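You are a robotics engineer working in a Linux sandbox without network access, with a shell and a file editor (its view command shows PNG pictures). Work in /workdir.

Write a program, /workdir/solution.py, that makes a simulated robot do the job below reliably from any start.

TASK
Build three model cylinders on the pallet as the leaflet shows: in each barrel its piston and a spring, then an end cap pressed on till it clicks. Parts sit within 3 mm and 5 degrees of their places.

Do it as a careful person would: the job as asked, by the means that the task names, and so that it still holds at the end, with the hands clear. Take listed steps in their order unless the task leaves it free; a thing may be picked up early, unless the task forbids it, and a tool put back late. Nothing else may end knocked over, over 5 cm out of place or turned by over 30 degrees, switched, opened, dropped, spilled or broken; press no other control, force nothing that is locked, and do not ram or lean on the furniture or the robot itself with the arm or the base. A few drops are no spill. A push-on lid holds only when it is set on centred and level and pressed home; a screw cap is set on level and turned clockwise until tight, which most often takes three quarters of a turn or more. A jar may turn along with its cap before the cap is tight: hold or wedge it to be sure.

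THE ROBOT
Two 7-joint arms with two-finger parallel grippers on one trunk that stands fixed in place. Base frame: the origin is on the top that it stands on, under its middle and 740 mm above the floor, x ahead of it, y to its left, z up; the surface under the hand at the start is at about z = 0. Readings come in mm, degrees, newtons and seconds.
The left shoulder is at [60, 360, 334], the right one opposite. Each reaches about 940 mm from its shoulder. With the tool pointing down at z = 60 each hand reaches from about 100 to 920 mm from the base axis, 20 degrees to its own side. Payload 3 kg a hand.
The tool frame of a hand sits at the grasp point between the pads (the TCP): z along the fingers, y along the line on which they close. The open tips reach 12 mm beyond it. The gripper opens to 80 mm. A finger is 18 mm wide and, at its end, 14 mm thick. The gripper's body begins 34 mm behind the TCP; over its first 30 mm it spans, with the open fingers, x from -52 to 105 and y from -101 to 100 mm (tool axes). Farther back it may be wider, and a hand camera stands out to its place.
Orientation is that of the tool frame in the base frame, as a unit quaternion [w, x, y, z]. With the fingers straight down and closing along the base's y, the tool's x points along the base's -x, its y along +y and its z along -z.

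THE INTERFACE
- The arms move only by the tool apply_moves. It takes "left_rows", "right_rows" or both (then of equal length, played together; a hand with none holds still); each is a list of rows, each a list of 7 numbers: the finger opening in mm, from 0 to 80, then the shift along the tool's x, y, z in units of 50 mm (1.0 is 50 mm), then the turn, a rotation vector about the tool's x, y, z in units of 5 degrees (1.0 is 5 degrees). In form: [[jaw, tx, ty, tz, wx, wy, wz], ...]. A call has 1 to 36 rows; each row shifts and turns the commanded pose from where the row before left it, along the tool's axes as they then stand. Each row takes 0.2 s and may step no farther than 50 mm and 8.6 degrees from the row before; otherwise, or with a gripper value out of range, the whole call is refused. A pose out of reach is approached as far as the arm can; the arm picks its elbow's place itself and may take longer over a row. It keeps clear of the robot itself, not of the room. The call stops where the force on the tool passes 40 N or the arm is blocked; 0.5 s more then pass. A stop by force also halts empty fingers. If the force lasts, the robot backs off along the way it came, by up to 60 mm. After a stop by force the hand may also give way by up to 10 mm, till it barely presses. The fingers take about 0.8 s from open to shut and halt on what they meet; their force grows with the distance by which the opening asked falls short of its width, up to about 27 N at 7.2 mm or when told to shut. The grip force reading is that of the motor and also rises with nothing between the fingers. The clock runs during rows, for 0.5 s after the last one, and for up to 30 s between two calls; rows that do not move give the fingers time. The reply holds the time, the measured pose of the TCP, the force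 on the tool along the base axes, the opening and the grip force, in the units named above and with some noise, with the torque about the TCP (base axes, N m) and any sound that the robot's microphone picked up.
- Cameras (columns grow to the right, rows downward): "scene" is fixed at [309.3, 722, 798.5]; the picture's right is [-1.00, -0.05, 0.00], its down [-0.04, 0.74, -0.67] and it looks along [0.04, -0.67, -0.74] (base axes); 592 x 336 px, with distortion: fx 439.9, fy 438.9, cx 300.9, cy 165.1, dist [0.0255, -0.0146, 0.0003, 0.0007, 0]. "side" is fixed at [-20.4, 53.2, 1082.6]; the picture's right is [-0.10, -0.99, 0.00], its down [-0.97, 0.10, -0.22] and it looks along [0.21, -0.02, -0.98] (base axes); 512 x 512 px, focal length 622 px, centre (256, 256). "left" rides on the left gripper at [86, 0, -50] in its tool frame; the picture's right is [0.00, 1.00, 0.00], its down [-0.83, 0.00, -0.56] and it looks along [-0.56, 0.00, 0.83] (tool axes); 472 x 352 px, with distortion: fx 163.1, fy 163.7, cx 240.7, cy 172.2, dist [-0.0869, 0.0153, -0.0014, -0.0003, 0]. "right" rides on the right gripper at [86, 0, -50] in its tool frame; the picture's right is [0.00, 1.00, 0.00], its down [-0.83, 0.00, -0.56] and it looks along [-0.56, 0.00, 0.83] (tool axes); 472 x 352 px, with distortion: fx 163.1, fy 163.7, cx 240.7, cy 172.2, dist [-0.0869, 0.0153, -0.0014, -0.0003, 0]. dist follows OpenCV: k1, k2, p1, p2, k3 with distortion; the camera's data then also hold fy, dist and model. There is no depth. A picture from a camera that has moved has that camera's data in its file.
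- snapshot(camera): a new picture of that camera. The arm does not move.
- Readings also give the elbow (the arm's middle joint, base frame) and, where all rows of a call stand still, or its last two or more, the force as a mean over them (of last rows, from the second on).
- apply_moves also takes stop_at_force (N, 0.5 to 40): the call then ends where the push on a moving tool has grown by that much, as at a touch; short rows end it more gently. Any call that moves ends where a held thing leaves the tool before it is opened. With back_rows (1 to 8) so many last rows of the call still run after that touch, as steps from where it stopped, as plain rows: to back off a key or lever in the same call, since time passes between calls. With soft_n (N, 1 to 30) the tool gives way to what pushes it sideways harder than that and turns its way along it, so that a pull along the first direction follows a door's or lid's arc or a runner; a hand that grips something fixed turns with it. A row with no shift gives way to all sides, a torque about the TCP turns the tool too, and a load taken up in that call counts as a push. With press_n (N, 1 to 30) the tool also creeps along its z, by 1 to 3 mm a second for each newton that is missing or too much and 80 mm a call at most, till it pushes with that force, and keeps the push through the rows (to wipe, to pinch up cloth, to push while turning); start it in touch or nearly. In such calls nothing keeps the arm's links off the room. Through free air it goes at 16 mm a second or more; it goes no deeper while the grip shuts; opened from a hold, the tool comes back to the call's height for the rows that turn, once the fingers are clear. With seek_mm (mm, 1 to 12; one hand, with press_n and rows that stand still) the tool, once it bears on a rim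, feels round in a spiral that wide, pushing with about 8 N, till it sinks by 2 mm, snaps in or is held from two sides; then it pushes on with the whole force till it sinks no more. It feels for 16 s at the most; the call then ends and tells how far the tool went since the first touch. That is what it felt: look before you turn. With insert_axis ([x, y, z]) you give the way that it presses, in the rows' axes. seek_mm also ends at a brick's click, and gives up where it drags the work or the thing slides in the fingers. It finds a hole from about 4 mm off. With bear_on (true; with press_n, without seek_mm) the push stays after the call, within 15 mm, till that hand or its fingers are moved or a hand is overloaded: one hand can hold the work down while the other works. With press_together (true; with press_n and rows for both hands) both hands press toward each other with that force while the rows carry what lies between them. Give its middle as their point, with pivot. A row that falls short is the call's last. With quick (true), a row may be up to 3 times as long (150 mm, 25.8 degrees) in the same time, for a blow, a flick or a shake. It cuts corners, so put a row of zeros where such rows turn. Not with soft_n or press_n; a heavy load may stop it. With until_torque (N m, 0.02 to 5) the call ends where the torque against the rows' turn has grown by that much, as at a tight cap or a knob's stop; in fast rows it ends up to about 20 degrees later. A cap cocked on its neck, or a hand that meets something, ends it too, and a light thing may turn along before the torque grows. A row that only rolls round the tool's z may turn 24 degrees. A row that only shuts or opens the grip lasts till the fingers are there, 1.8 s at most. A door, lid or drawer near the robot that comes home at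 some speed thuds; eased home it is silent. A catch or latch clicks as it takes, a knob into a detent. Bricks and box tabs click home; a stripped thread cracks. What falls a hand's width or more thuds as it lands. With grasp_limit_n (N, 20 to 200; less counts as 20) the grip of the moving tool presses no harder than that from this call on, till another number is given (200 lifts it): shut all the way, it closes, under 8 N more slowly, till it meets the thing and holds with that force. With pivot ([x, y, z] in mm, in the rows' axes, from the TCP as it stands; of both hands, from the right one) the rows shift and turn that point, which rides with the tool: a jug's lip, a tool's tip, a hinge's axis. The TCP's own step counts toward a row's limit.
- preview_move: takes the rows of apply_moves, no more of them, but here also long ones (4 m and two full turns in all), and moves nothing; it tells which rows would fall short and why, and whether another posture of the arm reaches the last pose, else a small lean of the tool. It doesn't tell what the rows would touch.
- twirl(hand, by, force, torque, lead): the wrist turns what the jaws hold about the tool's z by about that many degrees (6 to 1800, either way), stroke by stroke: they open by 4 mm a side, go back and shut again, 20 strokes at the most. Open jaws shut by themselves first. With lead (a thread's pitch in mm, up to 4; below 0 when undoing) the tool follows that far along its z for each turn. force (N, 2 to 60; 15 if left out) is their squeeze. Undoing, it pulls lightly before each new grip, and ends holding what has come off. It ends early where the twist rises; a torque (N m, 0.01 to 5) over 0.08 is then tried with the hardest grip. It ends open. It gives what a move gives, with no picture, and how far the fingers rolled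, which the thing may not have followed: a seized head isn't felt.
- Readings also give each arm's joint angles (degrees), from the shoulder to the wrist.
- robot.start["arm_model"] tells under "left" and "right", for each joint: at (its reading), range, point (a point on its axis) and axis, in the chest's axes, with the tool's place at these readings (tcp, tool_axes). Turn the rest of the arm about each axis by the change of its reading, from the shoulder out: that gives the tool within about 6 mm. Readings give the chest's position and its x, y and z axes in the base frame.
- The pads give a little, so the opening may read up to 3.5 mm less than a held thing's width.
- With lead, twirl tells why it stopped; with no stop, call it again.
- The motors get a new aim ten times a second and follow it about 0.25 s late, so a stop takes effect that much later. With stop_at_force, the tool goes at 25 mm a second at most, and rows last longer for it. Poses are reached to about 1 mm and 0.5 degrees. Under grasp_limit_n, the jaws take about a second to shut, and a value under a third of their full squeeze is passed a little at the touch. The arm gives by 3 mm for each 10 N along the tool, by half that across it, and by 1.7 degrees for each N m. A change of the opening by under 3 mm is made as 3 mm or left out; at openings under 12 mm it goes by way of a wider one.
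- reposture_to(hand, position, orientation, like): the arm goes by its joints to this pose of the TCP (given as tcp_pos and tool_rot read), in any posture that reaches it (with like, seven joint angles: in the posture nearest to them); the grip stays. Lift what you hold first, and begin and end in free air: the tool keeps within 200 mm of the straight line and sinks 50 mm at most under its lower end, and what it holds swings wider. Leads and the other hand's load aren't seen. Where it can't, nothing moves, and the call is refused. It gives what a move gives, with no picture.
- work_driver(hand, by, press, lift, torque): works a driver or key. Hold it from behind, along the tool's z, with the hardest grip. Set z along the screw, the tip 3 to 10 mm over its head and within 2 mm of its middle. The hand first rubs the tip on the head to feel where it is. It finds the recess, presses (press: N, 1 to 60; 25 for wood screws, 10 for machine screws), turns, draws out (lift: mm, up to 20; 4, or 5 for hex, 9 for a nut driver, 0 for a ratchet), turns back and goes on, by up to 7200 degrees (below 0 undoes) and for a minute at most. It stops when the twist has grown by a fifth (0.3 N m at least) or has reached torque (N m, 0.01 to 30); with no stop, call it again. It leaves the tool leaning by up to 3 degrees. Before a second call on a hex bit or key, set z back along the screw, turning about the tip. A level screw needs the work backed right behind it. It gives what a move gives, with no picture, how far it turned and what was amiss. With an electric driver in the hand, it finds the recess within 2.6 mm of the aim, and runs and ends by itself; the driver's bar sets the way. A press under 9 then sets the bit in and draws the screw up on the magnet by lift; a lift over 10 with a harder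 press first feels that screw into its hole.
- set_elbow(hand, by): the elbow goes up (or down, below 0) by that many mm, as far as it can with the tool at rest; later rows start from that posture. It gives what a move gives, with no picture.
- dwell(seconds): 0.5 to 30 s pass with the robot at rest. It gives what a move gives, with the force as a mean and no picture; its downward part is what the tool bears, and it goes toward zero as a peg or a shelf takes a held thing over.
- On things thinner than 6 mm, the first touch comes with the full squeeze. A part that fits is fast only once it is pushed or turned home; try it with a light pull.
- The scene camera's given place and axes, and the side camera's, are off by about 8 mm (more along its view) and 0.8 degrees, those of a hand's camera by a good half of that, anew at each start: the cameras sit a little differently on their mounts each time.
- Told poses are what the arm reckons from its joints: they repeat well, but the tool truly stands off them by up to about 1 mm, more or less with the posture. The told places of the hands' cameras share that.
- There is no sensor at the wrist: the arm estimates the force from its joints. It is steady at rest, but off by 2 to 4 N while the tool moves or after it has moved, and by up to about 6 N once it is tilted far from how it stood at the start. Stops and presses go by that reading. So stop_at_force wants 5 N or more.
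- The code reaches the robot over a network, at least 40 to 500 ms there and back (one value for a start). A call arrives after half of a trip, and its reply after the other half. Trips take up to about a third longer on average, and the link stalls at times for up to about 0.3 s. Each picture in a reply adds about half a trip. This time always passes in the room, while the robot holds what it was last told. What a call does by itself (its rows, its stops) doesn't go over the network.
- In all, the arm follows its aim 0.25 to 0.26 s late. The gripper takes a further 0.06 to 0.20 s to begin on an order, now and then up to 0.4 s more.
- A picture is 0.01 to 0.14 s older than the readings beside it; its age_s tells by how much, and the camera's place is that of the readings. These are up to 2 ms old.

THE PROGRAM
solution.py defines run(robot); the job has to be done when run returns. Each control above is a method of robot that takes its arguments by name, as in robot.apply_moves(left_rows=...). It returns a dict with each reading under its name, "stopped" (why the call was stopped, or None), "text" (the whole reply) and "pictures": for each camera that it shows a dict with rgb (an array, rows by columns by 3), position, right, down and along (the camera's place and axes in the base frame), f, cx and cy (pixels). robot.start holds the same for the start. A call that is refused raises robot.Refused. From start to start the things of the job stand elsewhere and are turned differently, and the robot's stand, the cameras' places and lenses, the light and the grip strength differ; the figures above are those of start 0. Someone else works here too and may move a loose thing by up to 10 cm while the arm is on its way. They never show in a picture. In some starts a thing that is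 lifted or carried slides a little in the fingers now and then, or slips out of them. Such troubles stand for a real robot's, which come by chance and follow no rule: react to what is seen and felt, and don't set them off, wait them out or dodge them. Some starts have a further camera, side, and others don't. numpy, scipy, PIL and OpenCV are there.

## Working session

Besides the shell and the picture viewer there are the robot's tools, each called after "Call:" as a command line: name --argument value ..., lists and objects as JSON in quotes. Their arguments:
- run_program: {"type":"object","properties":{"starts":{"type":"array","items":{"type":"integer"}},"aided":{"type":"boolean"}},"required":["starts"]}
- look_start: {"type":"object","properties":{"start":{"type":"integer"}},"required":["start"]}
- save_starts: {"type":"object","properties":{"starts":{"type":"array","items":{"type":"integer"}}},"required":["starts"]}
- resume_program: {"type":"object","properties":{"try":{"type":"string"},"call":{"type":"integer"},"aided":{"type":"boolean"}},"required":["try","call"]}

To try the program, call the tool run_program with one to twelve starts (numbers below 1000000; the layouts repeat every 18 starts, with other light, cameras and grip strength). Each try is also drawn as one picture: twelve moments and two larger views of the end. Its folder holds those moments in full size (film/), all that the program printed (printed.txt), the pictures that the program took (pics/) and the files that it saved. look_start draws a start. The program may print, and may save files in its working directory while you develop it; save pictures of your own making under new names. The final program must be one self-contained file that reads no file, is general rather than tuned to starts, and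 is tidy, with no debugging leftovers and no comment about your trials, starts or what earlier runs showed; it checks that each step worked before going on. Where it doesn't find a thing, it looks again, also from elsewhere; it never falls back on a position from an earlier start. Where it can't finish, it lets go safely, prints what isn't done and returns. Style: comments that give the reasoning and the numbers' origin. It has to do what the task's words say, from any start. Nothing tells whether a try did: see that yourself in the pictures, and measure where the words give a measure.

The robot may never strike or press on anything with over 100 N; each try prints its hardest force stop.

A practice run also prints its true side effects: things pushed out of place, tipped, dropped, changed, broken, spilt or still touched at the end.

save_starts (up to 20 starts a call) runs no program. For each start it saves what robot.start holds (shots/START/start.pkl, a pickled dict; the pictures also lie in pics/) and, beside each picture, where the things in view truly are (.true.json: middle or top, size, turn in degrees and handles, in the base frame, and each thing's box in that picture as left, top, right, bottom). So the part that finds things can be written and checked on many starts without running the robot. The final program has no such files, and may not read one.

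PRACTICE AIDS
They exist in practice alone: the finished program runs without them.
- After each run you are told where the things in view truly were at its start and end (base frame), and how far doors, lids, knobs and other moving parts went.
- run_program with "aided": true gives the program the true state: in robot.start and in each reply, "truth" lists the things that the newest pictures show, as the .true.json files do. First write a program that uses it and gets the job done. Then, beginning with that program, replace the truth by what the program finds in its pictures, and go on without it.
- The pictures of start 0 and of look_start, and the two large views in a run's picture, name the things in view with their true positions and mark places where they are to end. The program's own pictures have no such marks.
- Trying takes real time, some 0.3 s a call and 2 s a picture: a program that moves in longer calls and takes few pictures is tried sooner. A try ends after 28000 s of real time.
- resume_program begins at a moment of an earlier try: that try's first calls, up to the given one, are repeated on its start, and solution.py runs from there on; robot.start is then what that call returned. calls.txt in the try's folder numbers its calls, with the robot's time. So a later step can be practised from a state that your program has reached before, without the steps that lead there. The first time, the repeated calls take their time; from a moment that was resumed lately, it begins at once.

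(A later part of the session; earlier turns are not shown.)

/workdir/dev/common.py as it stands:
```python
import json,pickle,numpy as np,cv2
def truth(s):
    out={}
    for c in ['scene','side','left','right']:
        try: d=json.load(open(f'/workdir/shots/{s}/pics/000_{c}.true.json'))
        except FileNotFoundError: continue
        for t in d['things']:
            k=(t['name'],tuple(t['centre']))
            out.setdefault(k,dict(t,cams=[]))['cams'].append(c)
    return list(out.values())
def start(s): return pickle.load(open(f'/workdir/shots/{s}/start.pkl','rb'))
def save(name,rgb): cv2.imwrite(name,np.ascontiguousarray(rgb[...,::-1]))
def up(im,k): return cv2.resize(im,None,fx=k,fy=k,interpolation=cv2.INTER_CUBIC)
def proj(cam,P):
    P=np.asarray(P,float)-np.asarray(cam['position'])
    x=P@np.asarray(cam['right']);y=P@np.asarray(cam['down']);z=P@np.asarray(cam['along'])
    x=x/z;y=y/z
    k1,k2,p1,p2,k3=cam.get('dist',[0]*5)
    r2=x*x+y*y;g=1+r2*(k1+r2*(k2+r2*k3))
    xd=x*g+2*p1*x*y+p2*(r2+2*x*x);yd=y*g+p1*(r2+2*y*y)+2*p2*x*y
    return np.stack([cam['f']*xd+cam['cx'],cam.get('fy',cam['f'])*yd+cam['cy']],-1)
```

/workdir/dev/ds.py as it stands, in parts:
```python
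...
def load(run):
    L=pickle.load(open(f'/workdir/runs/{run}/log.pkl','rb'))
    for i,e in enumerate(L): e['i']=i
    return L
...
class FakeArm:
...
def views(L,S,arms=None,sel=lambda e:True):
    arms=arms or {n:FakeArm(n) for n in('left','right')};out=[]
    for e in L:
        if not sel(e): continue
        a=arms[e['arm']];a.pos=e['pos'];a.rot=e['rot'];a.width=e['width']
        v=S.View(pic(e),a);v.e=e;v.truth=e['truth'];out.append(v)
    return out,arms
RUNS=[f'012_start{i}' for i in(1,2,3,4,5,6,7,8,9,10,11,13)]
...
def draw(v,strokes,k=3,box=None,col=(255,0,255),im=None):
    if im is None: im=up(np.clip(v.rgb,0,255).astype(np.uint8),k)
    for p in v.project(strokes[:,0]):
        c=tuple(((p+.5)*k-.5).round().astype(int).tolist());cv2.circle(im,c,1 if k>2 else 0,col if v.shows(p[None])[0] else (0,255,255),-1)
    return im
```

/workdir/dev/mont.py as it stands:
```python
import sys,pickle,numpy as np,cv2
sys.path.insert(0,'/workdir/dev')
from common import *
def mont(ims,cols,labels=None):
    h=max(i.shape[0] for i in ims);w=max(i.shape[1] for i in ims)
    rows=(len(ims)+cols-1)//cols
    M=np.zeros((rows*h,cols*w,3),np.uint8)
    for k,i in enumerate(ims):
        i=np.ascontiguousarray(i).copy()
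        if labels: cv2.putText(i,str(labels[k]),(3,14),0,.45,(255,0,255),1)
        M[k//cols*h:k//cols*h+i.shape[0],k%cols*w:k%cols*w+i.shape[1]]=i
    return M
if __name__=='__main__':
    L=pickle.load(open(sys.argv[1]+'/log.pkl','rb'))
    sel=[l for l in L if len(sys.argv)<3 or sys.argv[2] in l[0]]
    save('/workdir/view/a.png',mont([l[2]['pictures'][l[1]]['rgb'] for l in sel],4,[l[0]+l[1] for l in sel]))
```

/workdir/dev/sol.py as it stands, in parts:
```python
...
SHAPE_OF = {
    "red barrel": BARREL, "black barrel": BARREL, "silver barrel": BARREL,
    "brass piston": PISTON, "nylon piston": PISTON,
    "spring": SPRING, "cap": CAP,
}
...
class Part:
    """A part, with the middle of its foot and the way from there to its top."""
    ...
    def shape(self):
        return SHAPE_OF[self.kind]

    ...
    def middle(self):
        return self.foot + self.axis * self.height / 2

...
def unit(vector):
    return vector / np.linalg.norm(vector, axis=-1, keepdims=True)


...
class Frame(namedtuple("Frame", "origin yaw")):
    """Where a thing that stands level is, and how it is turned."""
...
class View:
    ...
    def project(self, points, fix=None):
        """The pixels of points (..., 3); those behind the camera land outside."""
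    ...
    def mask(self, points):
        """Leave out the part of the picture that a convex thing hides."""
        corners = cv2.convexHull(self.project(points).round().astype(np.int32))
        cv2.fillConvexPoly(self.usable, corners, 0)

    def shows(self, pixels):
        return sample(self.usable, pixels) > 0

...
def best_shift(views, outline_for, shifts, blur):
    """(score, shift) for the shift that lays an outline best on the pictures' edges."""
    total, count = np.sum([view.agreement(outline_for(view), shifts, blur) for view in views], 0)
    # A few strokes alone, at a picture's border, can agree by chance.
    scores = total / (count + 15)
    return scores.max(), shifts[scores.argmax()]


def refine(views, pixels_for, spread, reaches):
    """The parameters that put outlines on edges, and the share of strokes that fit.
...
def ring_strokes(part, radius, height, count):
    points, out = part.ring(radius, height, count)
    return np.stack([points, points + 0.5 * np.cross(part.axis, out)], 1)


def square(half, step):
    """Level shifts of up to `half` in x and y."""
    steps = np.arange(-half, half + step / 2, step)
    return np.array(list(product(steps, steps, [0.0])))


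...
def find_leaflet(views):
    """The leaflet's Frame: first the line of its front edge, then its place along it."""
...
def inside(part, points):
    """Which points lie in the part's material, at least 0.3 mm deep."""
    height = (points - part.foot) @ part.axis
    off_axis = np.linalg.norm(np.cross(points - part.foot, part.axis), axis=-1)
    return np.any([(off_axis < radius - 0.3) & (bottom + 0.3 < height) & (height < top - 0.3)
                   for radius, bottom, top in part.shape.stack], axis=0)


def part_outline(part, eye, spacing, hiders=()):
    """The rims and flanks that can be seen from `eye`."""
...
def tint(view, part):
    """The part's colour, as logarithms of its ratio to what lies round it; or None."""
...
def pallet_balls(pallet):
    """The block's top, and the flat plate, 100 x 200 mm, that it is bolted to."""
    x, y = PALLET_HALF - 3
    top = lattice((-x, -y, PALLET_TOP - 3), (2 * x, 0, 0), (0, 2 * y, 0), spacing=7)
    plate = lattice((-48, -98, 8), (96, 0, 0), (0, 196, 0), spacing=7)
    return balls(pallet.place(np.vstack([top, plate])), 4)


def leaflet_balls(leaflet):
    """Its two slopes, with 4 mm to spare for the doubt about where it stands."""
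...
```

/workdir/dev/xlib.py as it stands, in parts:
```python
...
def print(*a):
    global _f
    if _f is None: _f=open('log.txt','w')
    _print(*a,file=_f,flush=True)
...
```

View /workdir/view/a.png

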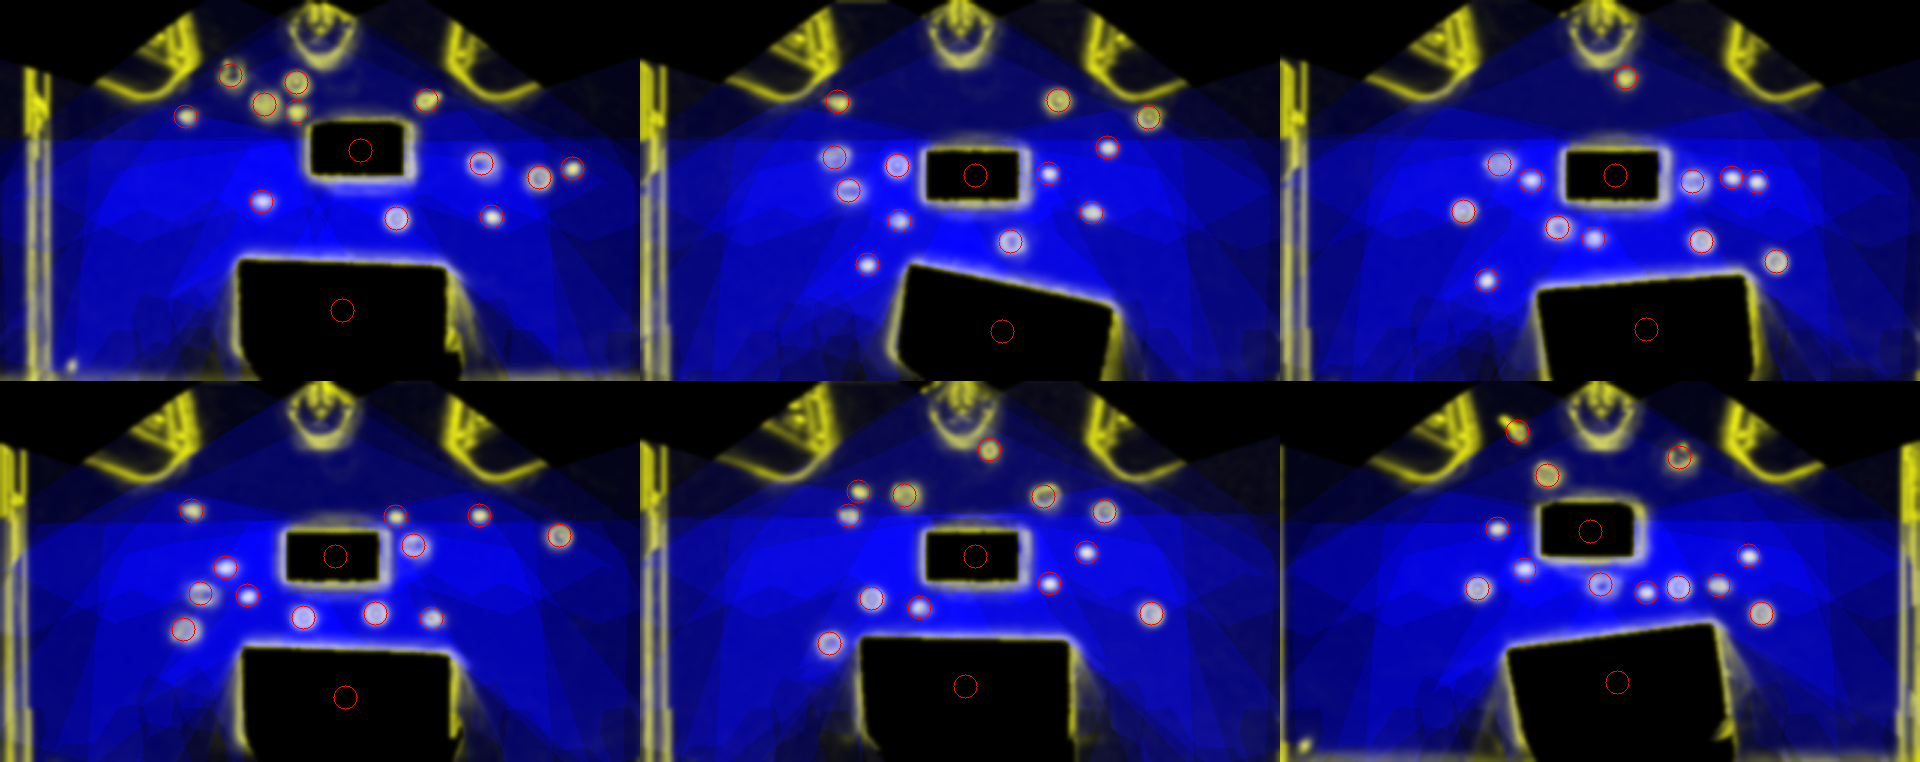

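```bash
cd /workdir && cat >> dev/ds.py <<'EOF'
NAMES = {'red cylinder barrel': 'red barrel', 'black cylinder barrel': 'black barrel', 'silver cylinder barrel': 'silver barrel', 'brass rod piston': 'brass piston', 'nylon rod piston': 'nylon piston', 'return spring': 'spring', 'cylinder end cap': 'cap'}
def true_parts(S,truth):
    out=[]
    for t in truth:
        if t['name'] in NAMES:
            p=S.Part(NAMES[t['name']],np.zeros(3));p.foot=np.array(t['centre'],float);p.foot[2]=t['foot_top_z'][0];p.t=t
            if not any(np.linalg.norm(p.foot-q.foot)<3 and p.kind==q.kind for q in out): out.append(p)
    return out
def prepared(S,r,sel=lambda e:True):
    FIX=pickle.load(open('/workdir/dev/fix.pkl','rb'))
    L=load(r);arms={n:FakeArm(n) for n in('left','right')}
    for n,a in arms.items(): a.lens_fix=FIX[r][n][0];a.pallet=S.Frame(*FIX[r][n][1])
    return L,arms
EOF
cat > dev/t_score.py <<'EOF'
from ds import *
import sol as S,time,collections
R=collections.defaultdict(list)
for r in (sys.argv[1:] or RUNS):
    L,arms=prepared(S,r);V,_=views(L[:12],S,arms)
    lf=S.find_leaflet(V);pal=arms['left'].pallet
    for v in V:
        v.mask(S.leaflet_balls(lf)[::7,:3]);v.mask(S.pallet_balls(pal)[::3,:3])
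    for p in true_parts(S,[t for e in L[:12] for t in e['truth']]):
        W=[v for v in V if v.shows(v.project(p.middle[None]))[0]];sc=[]
        for k in('red barrel','brass piston','spring','cap'):
            q=S.Part(k,p.foot);s,d=S.best_shift(W,lambda v:S.part_outline(q,v.eye,4),S.square(12,1.5),.7);sc.append(s)
            if q.shape is p.shape: dd=d
        T=[S.tint(v,p) for v in W];T=np.median([t for t in T if t is not None],0)
        R[p.kind].append([*sc,*dd[:2],len(W),T[1],T[0]-T[1],T[2]-T[1]])
for k,a in R.items():
    a=np.array(a);print(k);print(np.percentile(a,[0,10,50,90,100],axis=0))
EOF
cd dev && time python3 t_score.py
```

```text
red barrel
[[ 1.03  0.22  0.24  0.71  0.    0.    3.   -1.4   0.68 -0.03]
 [ 1.09  0.22  0.24  0.71  0.    0.    4.   -1.37  0.82 -0.  ]
 [ 1.13  0.28  0.29  0.75  0.    0.    9.   -1.12  0.89  0.09]
 [ 1.18  0.31  0.32  0.78  0.    0.    9.   -1.02  1.1   0.15]
 [ 1.18  0.32  0.41  0.79  0.    0.    9.   -0.96  1.12  0.16]]
brass piston
[[ 0.12  0.74  0.28  0.21  0.   -1.5   2.   -0.53 -0.01 -1.08]
 [ 0.13  0.75  0.29  0.23  0.   -1.5   4.   -0.49  0.05 -0.87]
 [ 0.15  0.83  0.37  0.27  0.    0.    9.   -0.4   0.1  -0.7 ]
 [ 0.18  0.89  0.43  0.32  0.    0.   10.   -0.24  0.15 -0.48]
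 [ 0.21  0.95  0.5   0.34  0.    0.   10.   -0.19  0.16 -0.42]]
spring
[[ 0.09  0.24  0.68  0.18  0.    0.    3.   -0.68 -0.11  0.02]
 [ 0.1   0.27  0.78  0.19  0.    0.    4.5  -0.62 -0.07  0.05]
 [ 0.12  0.3   0.89  0.21  0.    0.    8.   -0.55 -0.05  0.08]
 [ 0.15  0.33  0.96  0.24  0.    0.    9.5  -0.47 -0.04  0.11]
 [ 0.17  0.36  1.01  0.27  1.5   1.5  10.   -0.41 -0.02  0.15]]
black barrel
[[ 1.03  0.25  0.25  0.68 -1.5  -1.5   3.   -1.51 -0.23  0.03]
 [ 1.07  0.26  0.26  0.71  0.   -1.5   4.   -1.38 -0.22  0.05]
 [ 1.12  0.28  0.29  0.77  0.    0.    8.   -1.26 -0.13  0.13]
 [ 1.17  0.31  0.32  0.81  0.    0.    8.9  -1.19 -0.1   0.17]
 [ 1.19  0.35  0.34  0.84  1.5   0.   10.   -1.17 -0.09  0.17]]
nylon piston
[[ 0.1   0.65  0.18  0.23  0.    0.    4.   -0.01 -0.06  0.08]
 [ 0.11  0.7   0.28  0.24  0.    0.    4.    0.02 -0.05  0.08]
 [ 0.12  0.76  0.3   0.27  0.    0.    8.    0.04 -0.05  0.09]
 [ 0.18  0.84  0.36  0.33  0.    0.    9.    0.11 -0.04  0.11]
 [ 0.19  0.84  0.39  0.35  1.5   0.   10.    0.15 -0.04  0.11]]
silver barrel
[[ 0.78  0.13  0.16  0.35  0.   -1.5   4.   -0.14 -0.12  0.09]
 [ 0.81  0.14  0.19  0.37  0.   -1.5   4.   -0.06 -0.09  0.11]
 [ 0.82  0.19  0.22  0.42  0.    0.    7.5   0.05 -0.06  0.16]
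 [ 0.9   0.23  0.25  0.47  0.    1.35  9.    0.15 -0.05  0.18]
 [ 0.91  0.26  0.28  0.47  0.    1.5   9.    0.16  0.01  0.19]]
cap
[[ 0.32  0.29  0.32  0.99 -1.5  -1.5   4.   -0.55 -1.18  0.64]
 [ 0.35  0.31  0.35  1.1  -1.5  -0.75  5.   -0.52 -1.1   0.66]
 [ 0.39  0.33  0.37  1.18  0.    0.    8.   -0.48 -0.88  0.71]
 [ 0.45  0.36  0.4   1.26  0.    0.    9.5  -0.44 -0.71  0.74]
 [ 0.53  0.44  0.42  1.3   1.5   1.5  10.   -0.41 -0.61  0.76]]
real	0m43.555s
user	0m43.118s
sys	0m0.400s
```

```bash
cd /workdir && cat > dev/t_close.py <<'EOF'
from ds import *
import sol as S,time,collections
def locate(v,p,half=6):
    st=S.part_outline(p,v.eye,1.5)
    s,d=S.best_shift([v],lambda v:st,S.square(half,1),1.0)
    by,share=S.refine([v],lambda v,b:v.project(st+d+b),[3,3,.05],(3,2,2))
    return p.foot+d+by,s,share
R=collections.defaultdict(list)
for r in (sys.argv[1:] or RUNS):
    L,arms=prepared(S,r)
    for i,e in enumerate(L[:-3]):
        if 'above' in e['tag'] and L[i+3]['held'] and 'round' in L[i+3]['tag'] and e['rot'][2,2]<-.999:
            V,_=views(L[i:i+4],S,arms);p=S.Part(e['part'][0],L[i+1]['part'][1]);rot=V[0].tool_rot*[1,1,-1]
            nad=np.linalg.norm((V[0].eye-p.foot)[:2])<25
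            o=[locate(v,p) for v in V]
            if not nad: R['nonadir'].append([0,0]);continue
            a=o[0][0]
            R[p.shape.name].append([*((a-p.foot)@rot)[:2],*((o[1][0]-a)@rot)[:2],*((o[2][0]-a)@rot)[:2],*((o[3][0]-a)@rot)[:1],((o[3][0]-V[3].tool_pos)@rot)[1],*[x[1] for x in o],*[x[2] for x in o]])
print('above-truth xy, near-above xy, round-above xy, held-above x, held y | scores | shares')
for k,a in R.items():
    a=np.array(a);print(k,len(a));print(np.percentile(a,[0,10,50,90,100],axis=0))
EOF
cd dev && time python3 t_close.py
```

```text
above-truth xy, near-above xy, round-above xy, held-above x, held y | scores | shares
barrel 30
[[-1.5  -1.6  -0.48 -0.75 -1.41 -0.52 -1.4  -1.    0.83  0.57  0.58  0.55  0.45  0.55  0.47  0.38]
 [-0.89 -0.92 -0.16 -0.36 -1.12 -0.32 -0.97 -0.61  0.96  0.76  0.77  0.74  0.53  0.6   0.53  0.5 ]
 [-0.33 -0.27  0.21 -0.02 -0.12  0.06 -0.23 -0.15  1.11  0.95  0.89  0.82  0.69  0.69  0.64  0.61]
 [ 0.43  0.41  0.76  0.4   0.54  0.44  0.54  0.46  1.25  1.09  1.03  0.96  0.81  0.79  0.69  0.68]
 [ 0.92  0.94  1.52  0.85  1.04  0.53  1.5   0.65  1.33  1.14  1.11  1.02  0.99  0.88  0.76  0.72]]
nonadir 28
[[0. 0.]
 [0. 0.]
 [0. 0.]
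 [0. 0.]
 [0. 0.]]
piston 35
[[-1.3  -1.8  -0.68 -0.54 -0.7  -0.54 -0.77 -0.72  0.71  0.62  0.57  0.54  0.77  0.57  0.55  0.51]
 [-0.68 -0.57 -0.29 -0.32 -0.38 -0.24 -0.56 -0.5   0.8   0.66  0.64  0.56  0.84  0.62  0.6   0.58]
 [-0.36  0.01  0.06 -0.02  0.24  0.01 -0.05 -0.07  0.92  0.77  0.73  0.67  0.92  0.69  0.67  0.64]
 [ 0.36  0.42  1.12  0.25  1.53  0.3   0.71  0.55  1.05  0.84  0.82  0.73  0.99  0.74  0.74  0.7 ]
 [ 0.5   0.77  1.55  0.45  1.92  0.65  1.8   0.9   1.11  0.88  0.87  0.8   1.    0.78  0.77  0.79]]
spring 19
[[-2.3  -1.09 -0.87 -0.98 -1.33 -1.   -1.37 -0.82  0.55  0.51  0.36  0.28  0.51  0.45  0.53  0.3 ]
 [-1.3  -0.97 -0.69 -0.63 -0.86 -0.72 -1.14 -0.76  0.6   0.54  0.43  0.3   0.53  0.53  0.55  0.36]
 [-0.23 -0.25 -0.12  0.08 -0.51 -0.02 -0.58  0.08  0.68  0.6   0.53  0.43  0.75  0.61  0.63  0.49]
 [ 0.22  0.73  1.3   0.65  0.44  0.35  0.77  0.84  0.83  0.66  0.59  0.49  0.88  0.68  0.66  0.58]
 [ 0.36  0.92  1.94  0.77  1.42  0.49  1.5   1.6   0.85  0.72  0.62  0.51  0.9   0.7   0.77  0.6 ]]
cap 13
[[-0.95 -2.08 -0.65 -0.37 -1.12 -0.38 -1.71 -0.78  1.07  0.85  0.77  0.74  0.79  0.42  0.45  0.39]
 [-0.78 -0.92 -0.31 -0.29 -0.6  -0.35 -1.4  -0.62  1.09  0.86  0.79  0.76  0.81  0.48  0.54  0.4 ]
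 [-0.18 -0.06  0.87 -0.07  1.21 -0.13 -0.71 -0.27  1.2   0.92  0.87  0.83  0.92  0.58  0.57  0.5 ]
 [ 0.6   0.7   1.63  0.45  1.72  0.15  0.58  0.22  1.24  0.98  0.89  0.88  1.    0.64  0.64  0.61]
 [ 0.69  0.85  1.82  0.64  2.07  0.39  1.97  0.81  1.25  1.    0.92  0.93  1.    0.65  0.66  0.72]]
real	0m19.604s
user	0m19.471s
sys	0m0.262s
```

```bash
cd /workdir && cat > dev/t_over.py <<'EOF'
from ds import *
import sol as S,time,collections
def locate(v,p,half=6):
    st=S.part_outline(p,v.eye,1.5)
    s,d=S.best_shift([v],lambda v:st,S.square(half,1),1.0)
    by,share=S.refine([v],lambda v,b:v.project(st+d+b),[3,3,.05],(3,2,2))
    return p.foot+d+by,s,share
ims=[];lab=[]
for r,want in(('012_start7',('cap','spring')),('012_start8',('brass piston','silver barrel'))):
  L,arms=prepared(S,r)
  for kind in want:
    for i,e in enumerate(L[:-3]):
        if 'above' in e['tag'] and L[i+3]['held'] and e['rot'][2,2]<-.999 and e['part'][0]==kind:
            V,_=views(L[i:i+4],S,arms);p=S.Part(e['part'][0],L[i+1]['part'][1])
            if np.linalg.norm((V[0].eye-p.foot)[:2])>25: continue
            p.foot=locate(V[0],p)[0]
            for v in V:
                k=5;im=up((np.clip(v.rgb/255*1.3,0,1)**.7*255).astype(np.uint8),k);im=draw(v,S.part_outline(p,v.eye,3),k,im=im);c=(v.project(p.middle[None])[0]*k).astype(int)
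                im=np.pad(im,((300,300),(0,0),(0,0)));ims.append(im[c[1]+300-215:c[1]+300+215,c[0]-230:c[0]+230])
            break
save('/workdir/view/a.png',mont(ims,4))
EOF
cd dev && python3 t_over.py
```

```text
(no output)
```

View /workdir/view/a.png

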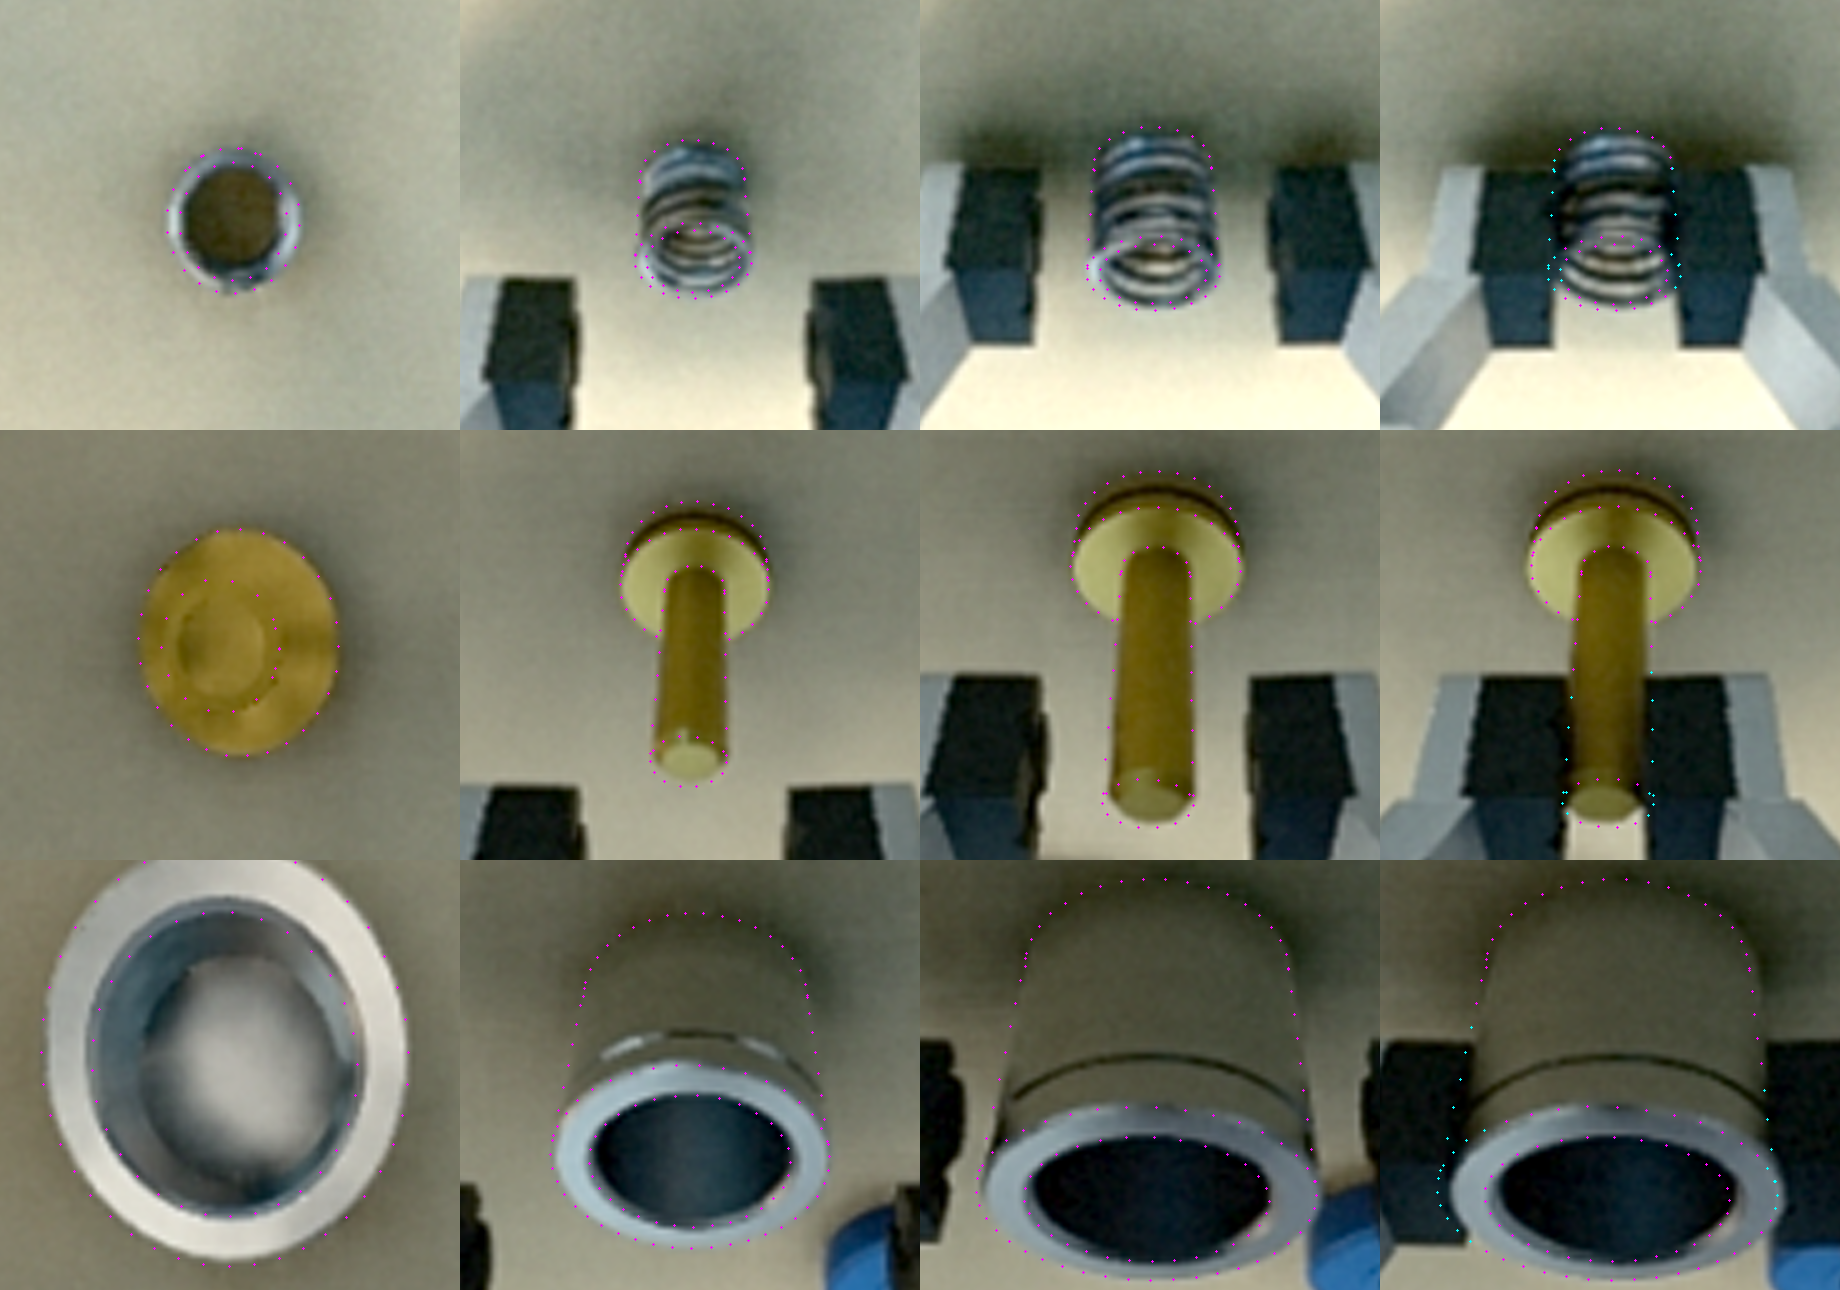

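```bash
cd /workdir && cat > dev/t_rims.py <<'EOF'
from ds import *
import sol as S,time,collections
RIMS={S.BARREL:[(18,0),(18,32),(13.5,32)],S.PISTON:[(12.3,0),(12.3,8),(5,8),(4.6,43.7)],S.SPRING:[(8.2,.5),(8.2,16.5),(6.8,16.3),(6.8,.7)],S.CAP:[(18,2.5),(18,12),(5.7,12),(12,0),(5.7,2.5)]}
seq=collections.defaultdict(list)
for r in RUNS:
    L,arms=prepared(S,r)
    for i,e in enumerate(L[:-3]):
        if 'above' in e['tag'] and L[i+3]['held'] and e['rot'][2,2]<-.999:
            p=S.Part(e['part'][0],L[i+1]['part'][1])
            if np.linalg.norm((e['pic']['position']-p.foot)[:2])>25 or len(seq[p.shape])>=26: continue
            V,_=views(L[i:i+3],S,arms);v=V[0];st=S.part_outline(p,v.eye,1.5)
            s,d=S.best_shift([v],lambda v:st,S.square(6,1),1.0)
            p.foot=p.foot+d+S.refine([v],lambda v,b:v.project(st+d+b),[3,3,.05],(3,2,2))[0]
            for v in V: v.smooth;v.__dict__.pop('grain',None);v.__dict__.pop('soft',None);v.rgb=None
            seq[p.shape].append((p,V))
for sh,Q in seq.items():
    for (rad,h) in RIMS[sh]:
        W=[];keep={}
        for p,V in Q:
            for v in V:
                st=S.ring_strokes(p,np.clip(rad,0,99),h,40)
                r0=min(S.SHAPE_OF[p.kind].stack,key=lambda c:abs(c[0]-rad));
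                rays=st[:,:1]+S.unit(v.eye-st[:,:1])*np.arange(2,50,1.5)[:,None]
                v.keep=~S.inside(p,rays).any(1);v.p=p
                if v.keep.sum()>3: W.append(v)
        if not W: continue
        by,share=S.refine(W,lambda v,b:v.project(S.ring_strokes(v.p,rad+b[0],h+b[1],40)[v.keep]),[1,1],(2,2,1.5,1.5))
        print(sh.name,(rad,h),'->',np.array([rad,h])+by,round(share,2),len(W))
EOF
cd dev && time python3 t_rims.py
```

```text
barrel (18, 0) -> [17.57  0.5 ] 0.72 52
barrel (18, 32) -> [17.93 31.76] 0.79 78
barrel (13.5, 32) -> [13.46 32.24] 0.6 78
piston (12.3, 0) -> [12.47  2.98] 0.88 59
piston (12.3, 8) -> [12.18  7.73] 0.89 78
piston (5, 8) -> [4.89 8.13] 0.78 63
piston (4.6, 43.7) -> [ 5.   42.81] 0.75 78
spring (8.2, 0.5) -> [8.29 1.25] 0.63 41
spring (8.2, 16.5) -> [ 8.25 16.41] 0.64 57
spring (6.8, 16.3) -> [ 6.89 17.02] 0.69 57
spring (6.8, 0.7) -> [6.47 1.23] 0.72 28
cap (18, 2.5) -> [17.93  3.04] 0.81 26
cap (18, 12) -> [18.18 10.88] 0.83 39
cap (5.7, 12) -> [ 5.35 12.85] 0.94 39
real	0m11.682s
user	0m10.838s
sys	0m1.007s
```

```bash
cd /workdir && grep -h "EVENT slid" runs/0{08,09,10,11,12}_*/log.txt | head -60; grep -c "EVENT slid" runs/0{08,09,10,11,12}_*/log.txt; ls -la runs/0{08,09,10}_start0
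```

```text
    if np.linalg.norm(d) > 1.6 or tilt > 1: note('EVENT slid', held.kind, d, 'tilt', tilt, p.t['foot_top_z']); held = p
    if np.linalg.norm(d) > 1.6 or tilt > 1: note('EVENT slid', held.kind, d, 'tilt', tilt, p.t['foot_top_z']); held = p
[126] EVENT slid silver barrel [1.5 0.9 0. ] tilt 0 [123.0, 155.0]
[184] EVENT slid nylon piston [-1.1  1.2  0.3] tilt 0 [87.0, 131.0]
[254] EVENT slid spring [-0.8  1.4 -0. ] tilt 0 [103.0, 120.0]
[203] EVENT slid brass piston [0.2 0.7 1.8] tilt 0 [86.0, 131.0]
[432] EVENT slid spring [-1.3 -1.3 -0.7] tilt 1 [132.0, 149.0]
[499] EVENT slid cap [ 1.4 -0.4 -1.9] tilt 0 [136.0, 149.0]
[224] EVENT slid spring [-0.2  0.2  0.4] tilt 3 [133.0, 151.0]
[226] EVENT slid spring [ 0.2 -0.2 -0.4] tilt 2 [103.0, 121.0]
[165] EVENT slid brass piston [ 1.  -0.6 -8.4] tilt 1 [115.0, 160.0]
[176] EVENT slid brass piston [  0.9  -0.1 -13.7] tilt 1 [129.0, 174.0]
[219] EVENT slid brass piston [-0.   0.4  0.5] tilt 2 [87.0, 131.0]
[227] EVENT slid brass piston [ 0.7 -0.2 -5.5] tilt 2 [112.0, 157.0]
[229] EVENT slid brass piston [-0.1  0.3  0.1] tilt 2 [86.0, 131.0]
[252] EVENT slid brass piston [-0.2 -0.1  1.9] tilt 1 [86.0, 130.0]
[364] EVENT slid brass piston [ 0.4 -0.5  2.6] tilt 2 [84.0, 129.0]
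[369] EVENT slid brass piston [ 0.3  0.6 -1. ] tilt 2 [106.0, 151.0]
[371] EVENT slid brass piston [-0.6 -0.1  0.1] tilt 3 [85.0, 131.0]
[376] EVENT slid brass piston [ 0.3 -0.2  0.2] tilt 3 [105.0, 151.0]
[378] EVENT slid brass piston [ 0.2  0.  -0.1] tilt 3 [86.0, 132.0]
[408] EVENT slid brass piston [ 1.2 -0.1  0.2] tilt 2 [107.0, 151.0]
[410] EVENT slid brass piston [ 0.3  0.5 -0.2] tilt 2 [86.0, 131.0]
[419] EVENT slid brass piston [-0.7 -0.1  0. ] tilt 2 [107.0, 151.0]
[421] EVENT slid brass piston [ 0.5 -0.9  0.8] tilt 2 [86.0, 131.0]
[429] EVENT slid brass piston [-0.   0.1 -1. ] tilt 2 [107.0, 152.0]
[431] EVENT slid brass piston [0.1 0.5 0.2] tilt 2 [86.0, 131.0]
[464] EVENT slid brass piston [0.9 0.5 1.4] tilt 1 [86.0, 130.0]
[484] EVENT slid brass piston [ 0.1 -0.1 -1. ] tilt 2 [108.0, 153.0]
[486] EVENT slid brass piston [-0.4 -0.6 -0.6] tilt 2 [86.0, 131.0]
[532] EVENT slid brass piston [ 0.6 -0.4  1.8] tilt 0 [105.0, 150.0]
[240] EVENT slid brass piston [  5.2   0.2 -13. ] tilt 0 [14.0, 58.0]
[432] EVENT slid cap [ 1.3 -0.   1.6] tilt 0 [0.0, 12.0]
[330] EVENT slid cap [-1.   0.7 -1.8] tilt 1 [135.0, 148.0]
runs/008_start0/log.txt:0
runs/009_start0/log.txt:0
runs/010_start0/log.txt:0
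runs/011_start2/log.txt:1
runs/011_start4/log.txt:1
runs/012_start1/log.txt:2
runs/012_start10/log.txt:1
runs/012_start11/log.txt:1
runs/012_start13/log.txt:0
runs/012_start2/log.txt:2
runs/012_start3/log.txt:2
runs/012_start4/log.txt:0
runs/012_start5/log.txt:0
runs/012_start6/log.txt:21
runs/012_start7/log.txt:2
runs/012_start8/log.txt:1
runs/012_start9/log.txt:0
runs/008_start0:
total 1300
drwxr-xr-x  4 agent agent    4096 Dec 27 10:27 .
drwxr-xr-x 30 agent agent    4096 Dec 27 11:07 ..
-rw-r--r--  1 agent agent   29861 Jan  1  1970 calls.txt
drwxr-xr-x  2 agent agent    4096 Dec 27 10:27 film
-rw-r--r--  1 agent agent 1043820 Jan  1  1970 film.png
-rw-r--r--  1 agent agent  222576 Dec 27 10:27 log.pkl
-rw-r--r--  1 agent agent    1824 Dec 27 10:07 log.txt
drwxr-xr-x  2 agent agent    4096 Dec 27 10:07 pics
-rw-r--r--  1 agent agent       0 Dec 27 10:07 printed.txt
-rw-r--r--  1 agent agent    4547 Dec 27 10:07 solution.py

runs/009_start0:
total 1732
drwxr-xr-x  4 agent agent    4096 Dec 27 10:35 .
drwxr-xr-x 30 agent agent    4096 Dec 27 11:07 ..
-rw-r--r--  1 agent agent    4507 Jan  1  1970 calls.txt
drwxr-xr-x  2 agent agent    4096 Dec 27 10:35 film
-rw-r--r--  1 agent agent 1096808 Jan  1  1970 film.png
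-rw-r--r--  1 agent agent  635770 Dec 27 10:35 log.pkl
-rw-r--r--  1 agent agent    1807 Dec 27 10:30 log.txt
drwxr-xr-x  2 agent agent    4096 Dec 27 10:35 pics
-rw-r--r--  1 agent agent       0 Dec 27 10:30 printed.txt
-rw-r--r--  1 agent agent    4683 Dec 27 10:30 solution.py

runs/010_start0:
total 3340
drwxr-xr-x  4 agent agent    4096 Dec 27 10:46 .
drwxr-xr-x 30 agent agent    4096 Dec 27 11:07 ..
-rw-r--r--  1 agent agent    2072 Jan  1  1970 calls.txt
drwxr-xr-x  2 agent agent    4096 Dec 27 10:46 film
-rw-r--r--  1 agent agent 1356625 Jan  1  1970 film.png
-rw-r--r--  1 agent agent 2011163 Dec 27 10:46 log.pkl
-rw-r--r--  1 agent agent   16261 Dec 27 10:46 log.txt
drwxr-xr-x  2 agent agent    4096 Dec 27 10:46 pics
-rw-r--r--  1 agent agent       0 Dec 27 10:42 printed.txt
-rw-r--r--  1 agent agent    6173 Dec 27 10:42 solution.py
```

```bash
cd /workdir && grep -n -i "cap" runs/010_start0/log.txt | head -30 | cut -c1-220; echo; dev/L 012_start6 60 170 170
```

```text
[60]  l 25 [289.1 409.7 719.6] F [-0.3 -0.2 0.3] w 80.1 q [4 -57 -3 113 -10 94 10] t 94.0  
[61]  r 8 [440.1 -361.9 370.7] F [0.1 0.7 -1.0] w 80.1 q [16 -32 -14 143 -8 68 7] t 96.3  
[62] grasp red barrel [ 92. 159.   0.] right 110 0 1
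[63]  r 22 [94.5 159.7 115.1] F [-0.6 0.5 0.2] w 49.9 q [65 17 19 133 -12 30 -15] t 102.0  
[65]  r 1 [92.2 158.7 97.3] F [1.7 0.4 -0.1] w 49.9 q [66 20 18 133 -13 28 -13] t 103.0  
[66]  r 3 [91.7 159.4 51.8] F [0.0 1.1 -1.0] w 49.9 q [68 26 15 131 -17 23 -11] t 104.3  
[68]  r 9 [91.8 158.4 26.9] F [0.6 1.5 -0.2] w 49.9 q [70 30 13 130 -19 20 -9] t 106.9  
[70]  r 1 [91.8 158.5 27.1] F [0.5 1.4 0.1] w 35.4 q [70 30 13 130 -19 20 -9] t 108.7  
[73]  r 17 [271.8 93.8 150.2] F [-1.0 0.9 -1.8] w 35.4 q [55 9 9 137 -3 33 22] t 113.2  
[75]  r 7 [210.7 33.6 88.0] F [-2.2 1.3 0.3] w 35.4 q [56 9 11 152 -5 18 27] t 115.4  
[77]  r 3 [210.0 32.5 86.4] F [-0.4 -0.2 -0.3] w 35.4 q [56 9 11 152 -5 18 27] t 116.9  
[78]  r 3 [210.1 33.2 86.6] F [-0.8 0.2 -0.2] w 35.4 q [56 9 11 152 -5 18 27] t 118.1  
[79]  r 8 [210.4 33.6 74.2] F [-0.4 -0.2 1.1] w 35.4 q [60 12 7 151 -5 16 27] t 120.7 STOP 8: touch
[79] lower barrel short 0.3 STOP 8: touch
[80]  r 1 [210.4 33.6 74.1] F [-0.4 0.2 0.5] w 46.4 q [60 12 7 151 -5 16 27] t 121.8  
[81]  r 3 [210.3 32.8 134.3] F [-0.7 1.5 -3.6] w 46.4 q [58 1 10 152 0 26 23] t 123.0  
[83]  r 3 [272.7 94.5 109.2] F [-2.4 -0.7 -0.1] w 46.4 q [56 15 7 136 -4 28 23] t 124.4  
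[84] SEATED ('red barrel' array([0. 1. 0.]) 0)
[85]  r 26 [289.9 -411.6 719.3] F [-1.2 0.5 -0.9] w 46.4 q [16 -58 -6 113 -17 96 17] t 131.5  
[86]  l 9 [440.0 360.0 369.8] F [-0.5 -0.9 2.0] w 80.1 q [10 -31 -9 143 -5 67 4] t 134.1  
[87] grasp black barrel [ 129. -106.    0.] left -190 0 1
[88]  l 26 [127.6 -104.1 115.5] F [-0.1 0.3 1.0] w 49.9 q [65 10 15 143 -6 26 -103] t 141.0  
[90]  l 1 [129.0 -106.2 97.0] F [-0.1 0.1 1.4] w 49.9 q [68 13 11 142 -7 24 -103] t 142.1  
[91]  l 3 [129.5 -105.9 52.0] F [-0.7 0.0 -0.1] w 49.9 q [69 21 9 141 -10 17 -100] t 143.3  
[93]  l 9 [129.1 -106.6 26.9] F [-2.4 -0.2 -0.1] w 49.9 q [71 25 8 140 -12 14 -99] t 146.0  
[95]  l 1 [129.0 -106.6 27.1] F [-2.3 -0.3 0.2] w 35.2 q [71 25 8 140 -12 14 -99] t 147.9  
[98]  l 25 [271.9 -134.0 149.3] F [-1.2 0.3 0.7] w 35.2 q [71 14 -4 129 1 36 20] t 154.0  
[100]  l 7 [211.5 -72.2 88.4] F [-1.9 0.6 0.8] w 35.2 q [75 13 -4 145 3 21 23] t 156.2  
[102]  l 9 [211.4 -72.6 74.2] F [-1.5 -0.3 2.2] w 35.2 q [74 15 -3 145 4 19 22] t 159.1 STOP 9: touch
[102] lower barrel short 0.31 STOP 9: touch
[103]  l 1 [211.4 -72.6 74.2] F [-1.4 -0.1 2.0] w 46.2 q [74 15 -3 145 4 19 22] t 160.1  
[104]  l 4 [211.3 -72.2 134.2] F [0.1 0.0 -0.4] w 46.2 q [75 6 -4 145 0 28 25] t 161.6  
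[106]  l 3 [271.8 -134.3 109.8] F [-2.1 0.0 1.8] w 46.2 q [71 19 -4 129 3 30 19] t 162.9  
[107] SEATED ('black barrel' array([-1.  1.  0.]) 0)
[108] grasp silver barrel [346.   1.   0.] left 0 0 1
[110]  l 12 [432.7 0.6 75.3] F [-0.3 0.7 1.7] w 50.2 q [61 22 -15 133 13 25 34] t 167.0  
[112]  l 3 [345.5 0.7 97.6] F [-0.7 0.6 -0.3] w 50.2 q [69 12 -16 145 8 23 45] t 168.5  
[113]  l 3 [346.8 1.2 51.1] F [-1.3 -0.2 0.4] w 50.2 q [65 20 -12 143 14 17 41] t 169.7  
[115]  l 9 [345.5 0.7 27.4] F [-0.5 -1.0 2.3] w 50.2 q [64 24 -9 142 16 14 39] t 172.4  
[117]  l 1 [345.4 0.7 27.4] F [-0.4 -0.9 2.3] w 35.4 q [64 24 -9 142 16 14 39] t 174.3  
[120]  l 13 [330.3 -133.3 150.6] F [-0.3 1.5 -0.9] w 35.4 q [71 17 -10 124 5 37 12] t 178.0  
[122]  l 7 [268.6 -72.3 88.7] F [-0.6 -0.7 0.1] w 35.2 q [72 15 -7 140 4 23 15] t 180.3  
[124]  l 3 [268.7 -73.2 87.1] F [-0.3 -1.3 0.0] w 35.2 q [72 16 -7 140 4 23 15] t 181.7  
[125]  l 3 [268.4 -72.4 86.3] F [-0.8 -1.0 -0.5] w 35.2 q [72 16 -7 140 4 23 15] t 183.0  
[126]  l 4 [268.3 -72.8 86.7] F [-0.9 -0.8 -1.3] w 35.2 q [72 16 -7 140 4 23 15] t 184.4  
[127]  l 8 [268.9 -72.8 74.9] F [-2.6 0.8 0.3] w 35.2 q [71 18 -6 140 5 21 15] t 187.0 STOP 8: touch
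[127] lower barrel short 0.5 STOP 8: touch
[128]  l 1 [268.9 -72.8 74.8] F [-2.7 0.8 -0.3] w 46.2 q [71 18 -6 140 5 21 15] t 188.1  
[129]  l 4 [268.6 -72.7 135.0] F [-0.5 -0.5 1.0] w 46.2 q [71 8 -7 141 3 30 16] t 189.5  
[131]  l 3 [330.3 -134.1 109.8] F [-2.0 0.9 0.4] w 46.2 q [68 22 -6 124 4 33 13] t 191.1  
[132] SEATED ('silver barrel' array([0. 0. 0.]) 0)
[133] grasp brass piston [  40. -166.    0.] left -40 0 1
[134]  l 11 [39.7 -165.0 133.0] F [-1.6 -2.3 1.2] w 24.2 q [47 20 43 131 -24 35 69] t 195.9  
[136]  l 1 [40.4 -165.9 111.8] F [-1.1 -2.3 1.0] w 24.2 q [50 23 40 130 -27 34 71] t 197.0  
[137]  l 3 [40.2 -166.5 64.4] F [0.1 -1.1 -0.2] w 24.2 q [51 31 36 129 -37 29 78] t 198.3  
[139]  l 8 [39.8 -165.6 43.3] F [-1.0 -1.2 1.2] w 24.2 q [52 34 35 128 -42 28 81] t 200.8  
[141]  l 1 [39.7 -165.6 43.2] F [-0.7 -1.0 0.9] w 8.8 q [53 34 34 128 -42 28 81] t 202.3  
[144]  l 13 [211.8 33.7 130.2] F [-2.3 -1.2 0.7] w 8.8 q [9 -12 61 162 26 26 1] t 206.1  
[146]  l 3 [209.8 33.5 129.9] F [-2.4 0.0 4.0] w 8.8 q [10 -12 61 162 26 25 1] t 207.5  
[147]  l 3 [210.9 33.6 130.1] F [-2.6 -0.8 9.6] w 8.8 q [9 -12 61 162 26 25 1] t 208.8  
[148]  l 3 [211.2 33.2 129.6] F [-4.3 -2.4 15.6] w 9.0 q [9 -12 61 162 26 25 1] t 210.0  
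[149]  l 3 [211.0 33.5 129.3] F [-3.3 -4.1 16.9] w 9.0 q [9 -12 61 162 25 25 1] t 211.2  
[150]  l 19 [210.7 32.5 128.4] F [-0.4 -1.1 1.7] w 9.0 q [9 -11 62 162 24 24 2] t 212.4 STOP 3: touch
[150] lower piston short 34.1 STOP 3: touch
[151]  l 1 [210.6 33.1 139.0] F [-0.2 -0.1 -0.4] w 9.0 q [12 -14 59 162 27 27 0] t 213.3  
[153]  l 3 [272.7 -27.3 149.4] F [-1.7 -1.8 -0.4] w 9.0 q [-6 3 66 148 -6 30 21] t 214.7  
[155]  l 5 [219.7 44.0 130.8] F [-0.5 2.3 1.6] w 9.0 q [8 -14 61 163 28 26 -1] t 216.5  
[157]  l 3 [220.9 43.8 130.3] F [-0.4 1.1 6.3] w 9.0 q [7 -13 61 163 28 26 -1] t 218.0  
[158]  l 3 [220.4 43.9 129.9] F [0.5 1.6 10.9] w 9.0 q [8 -13 62 163 28 25 -1] t 219.2  
[159]  l 3 [221.1 43.3 129.0] F [-0.2 1.1 14.6] w 9.0 q [7 -13 62 163 27 25 -1] t 220.5  
[160]  l 3 [220.5 44.4 128.1] F [0.0 1.8 13.7] w 9.0 q [6 -13 64 163 29 25 -2] t 221.7  
[161]  l 18 [219.7 45.7 122.5] F [-0.1 -0.5 -0.1] w 9.2 q [4 -12 65 163 28 24 -1] t 223.3 STOP 5: touch
[161] lower piston short 28.2 STOP 5: touch
[162]  l 2 [219.6 45.6 139.0] F [0.9 0.8 -0.8] w 9.2 q [9 -17 61 163 31 29 -4] t 224.4  
[164]  l 3 [282.7 -16.1 149.9] F [-0.1 -0.8 0.2] w 9.2 q [-13 2 72 149 -4 30 17] t 225.8  
[165] EVENT slid brass piston [ 1.  -0.6 -8.4] tilt 1 [115.0 160.0]
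[166]  l 6 [215.3 35.6 122.3] F [-0.8 0.0 1.4] w 9.2 q [0 -12 70 162 28 24 0] t 227.8  
[168]  l 3 [216.0 34.9 121.7] F [-2.4 0.4 9.0] w 9.2 q [0 -12 71 162 28 24 0] t 229.3  
[169]  l 3 [215.7 35.4 121.6] F [-3.0 0.0 15.3] w 9.2 q [0 -12 71 162 28 24 0] t 230.6  
[170]  l 3 [215.8 35.0 121.2] F [-3.3 -1.1 19.7] w 9.2 q [0 -11 71 162 27 24 0] t 231.8  
```

```bash
cd /workdir && for s in 5 13; do echo == $s; grep -n "grasp\|Trouble\|Could" runs/012_start$s/log.txt | head -24 | cut -c1-100; done; echo == 9;  grep -n "grasp spring" runs/012_start9/log.txt | head -5
```

```text
== 5
64:[62] grasp red barrel [170. 167.   0.] right 80 0 1
71:[68] grasp red barrel [244. 199.   0.] right 60 0 1
93:[91] grasp black barrel [ 464. -262.    0.] right 30 0 1
117:[115] grasp silver barrel [ 168. -111.    0.] left -80 0 1
140:[139] grasp brass piston [ 209. -223.    0.] left -70 0 1
162:[161] grasp nylon piston [393. -82.   0.] left 0 0 1
189:[189] grasp brass piston [77. 58.  0.] right 50 53 13
220:[222] grasp spring [282. 252.   0.] right 50 0 1
227:[229] grasp spring [282. 252.   0.] right 50 0 1
234:[236] grasp spring [282. 252.   0.] right 50 0 1
241:[243] grasp spring [282. 252.   0.] right 50 0 1
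248:[250] grasp spring [282. 252.   0.] right 50 0 1
255:[257] grasp spring [282. 252.   0.] right 50 0 1
262:[264] grasp spring [282. 252.   0.] right 50 0 1
269:[271] grasp spring [282. 252.   0.] right 50 0 1
276:[278] grasp spring [282. 252.   0.] right 50 0 1
283:[285] grasp spring [282. 252.   0.] right 50 0 1
290:[292] grasp spring [282. 252.   0.] right 50 0 1
297:[299] grasp spring [282. 252.   0.] right 50 0 1
304:[306] grasp spring [282. 252.   0.] right 50 0 1
311:[313] grasp spring [282. 252.   0.] right 50 0 1
318:[320] grasp spring [282. 252.   0.] right 50 0 1
325:[327] grasp spring [282. 252.   0.] right 50 0 1
332:[334] grasp spring [282. 252.   0.] right 50 0 1
== 13
63:[61] grasp red barrel [402.  47.   0.] left -10 0 1
86:[85] grasp black barrel [ 378. -259.    0.] left -40 0 1
109:[109] grasp silver barrel [ 352. -450.    0.] right -10 8 13
116:[116] grasp silver barrel [ 434. -444.    0.] right -10 0 1
120:[120] grasp silver barrel [ 449. -443.    0.] right -10 0 1
143:[144] grasp brass piston [391. 147.   0.] left -20 0 1
170:[172] grasp nylon piston [425. -76.   0.] right 30 0 1
191:[194] grasp brass piston [119. -36.   0.] right 20 48 13
== 9
237:[240] grasp spring [173. 202.   0.] right 0 0 1
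261:[265] grasp spring [403. 436.   0.] left 10 0 1
286:[291] grasp spring [188.  49.   0.] right 160 15 13
292:[297] grasp spring [188.  49.   0.] right 160 15 13
298:[303] grasp spring [188.  49.   0.] right 160 15 13
```

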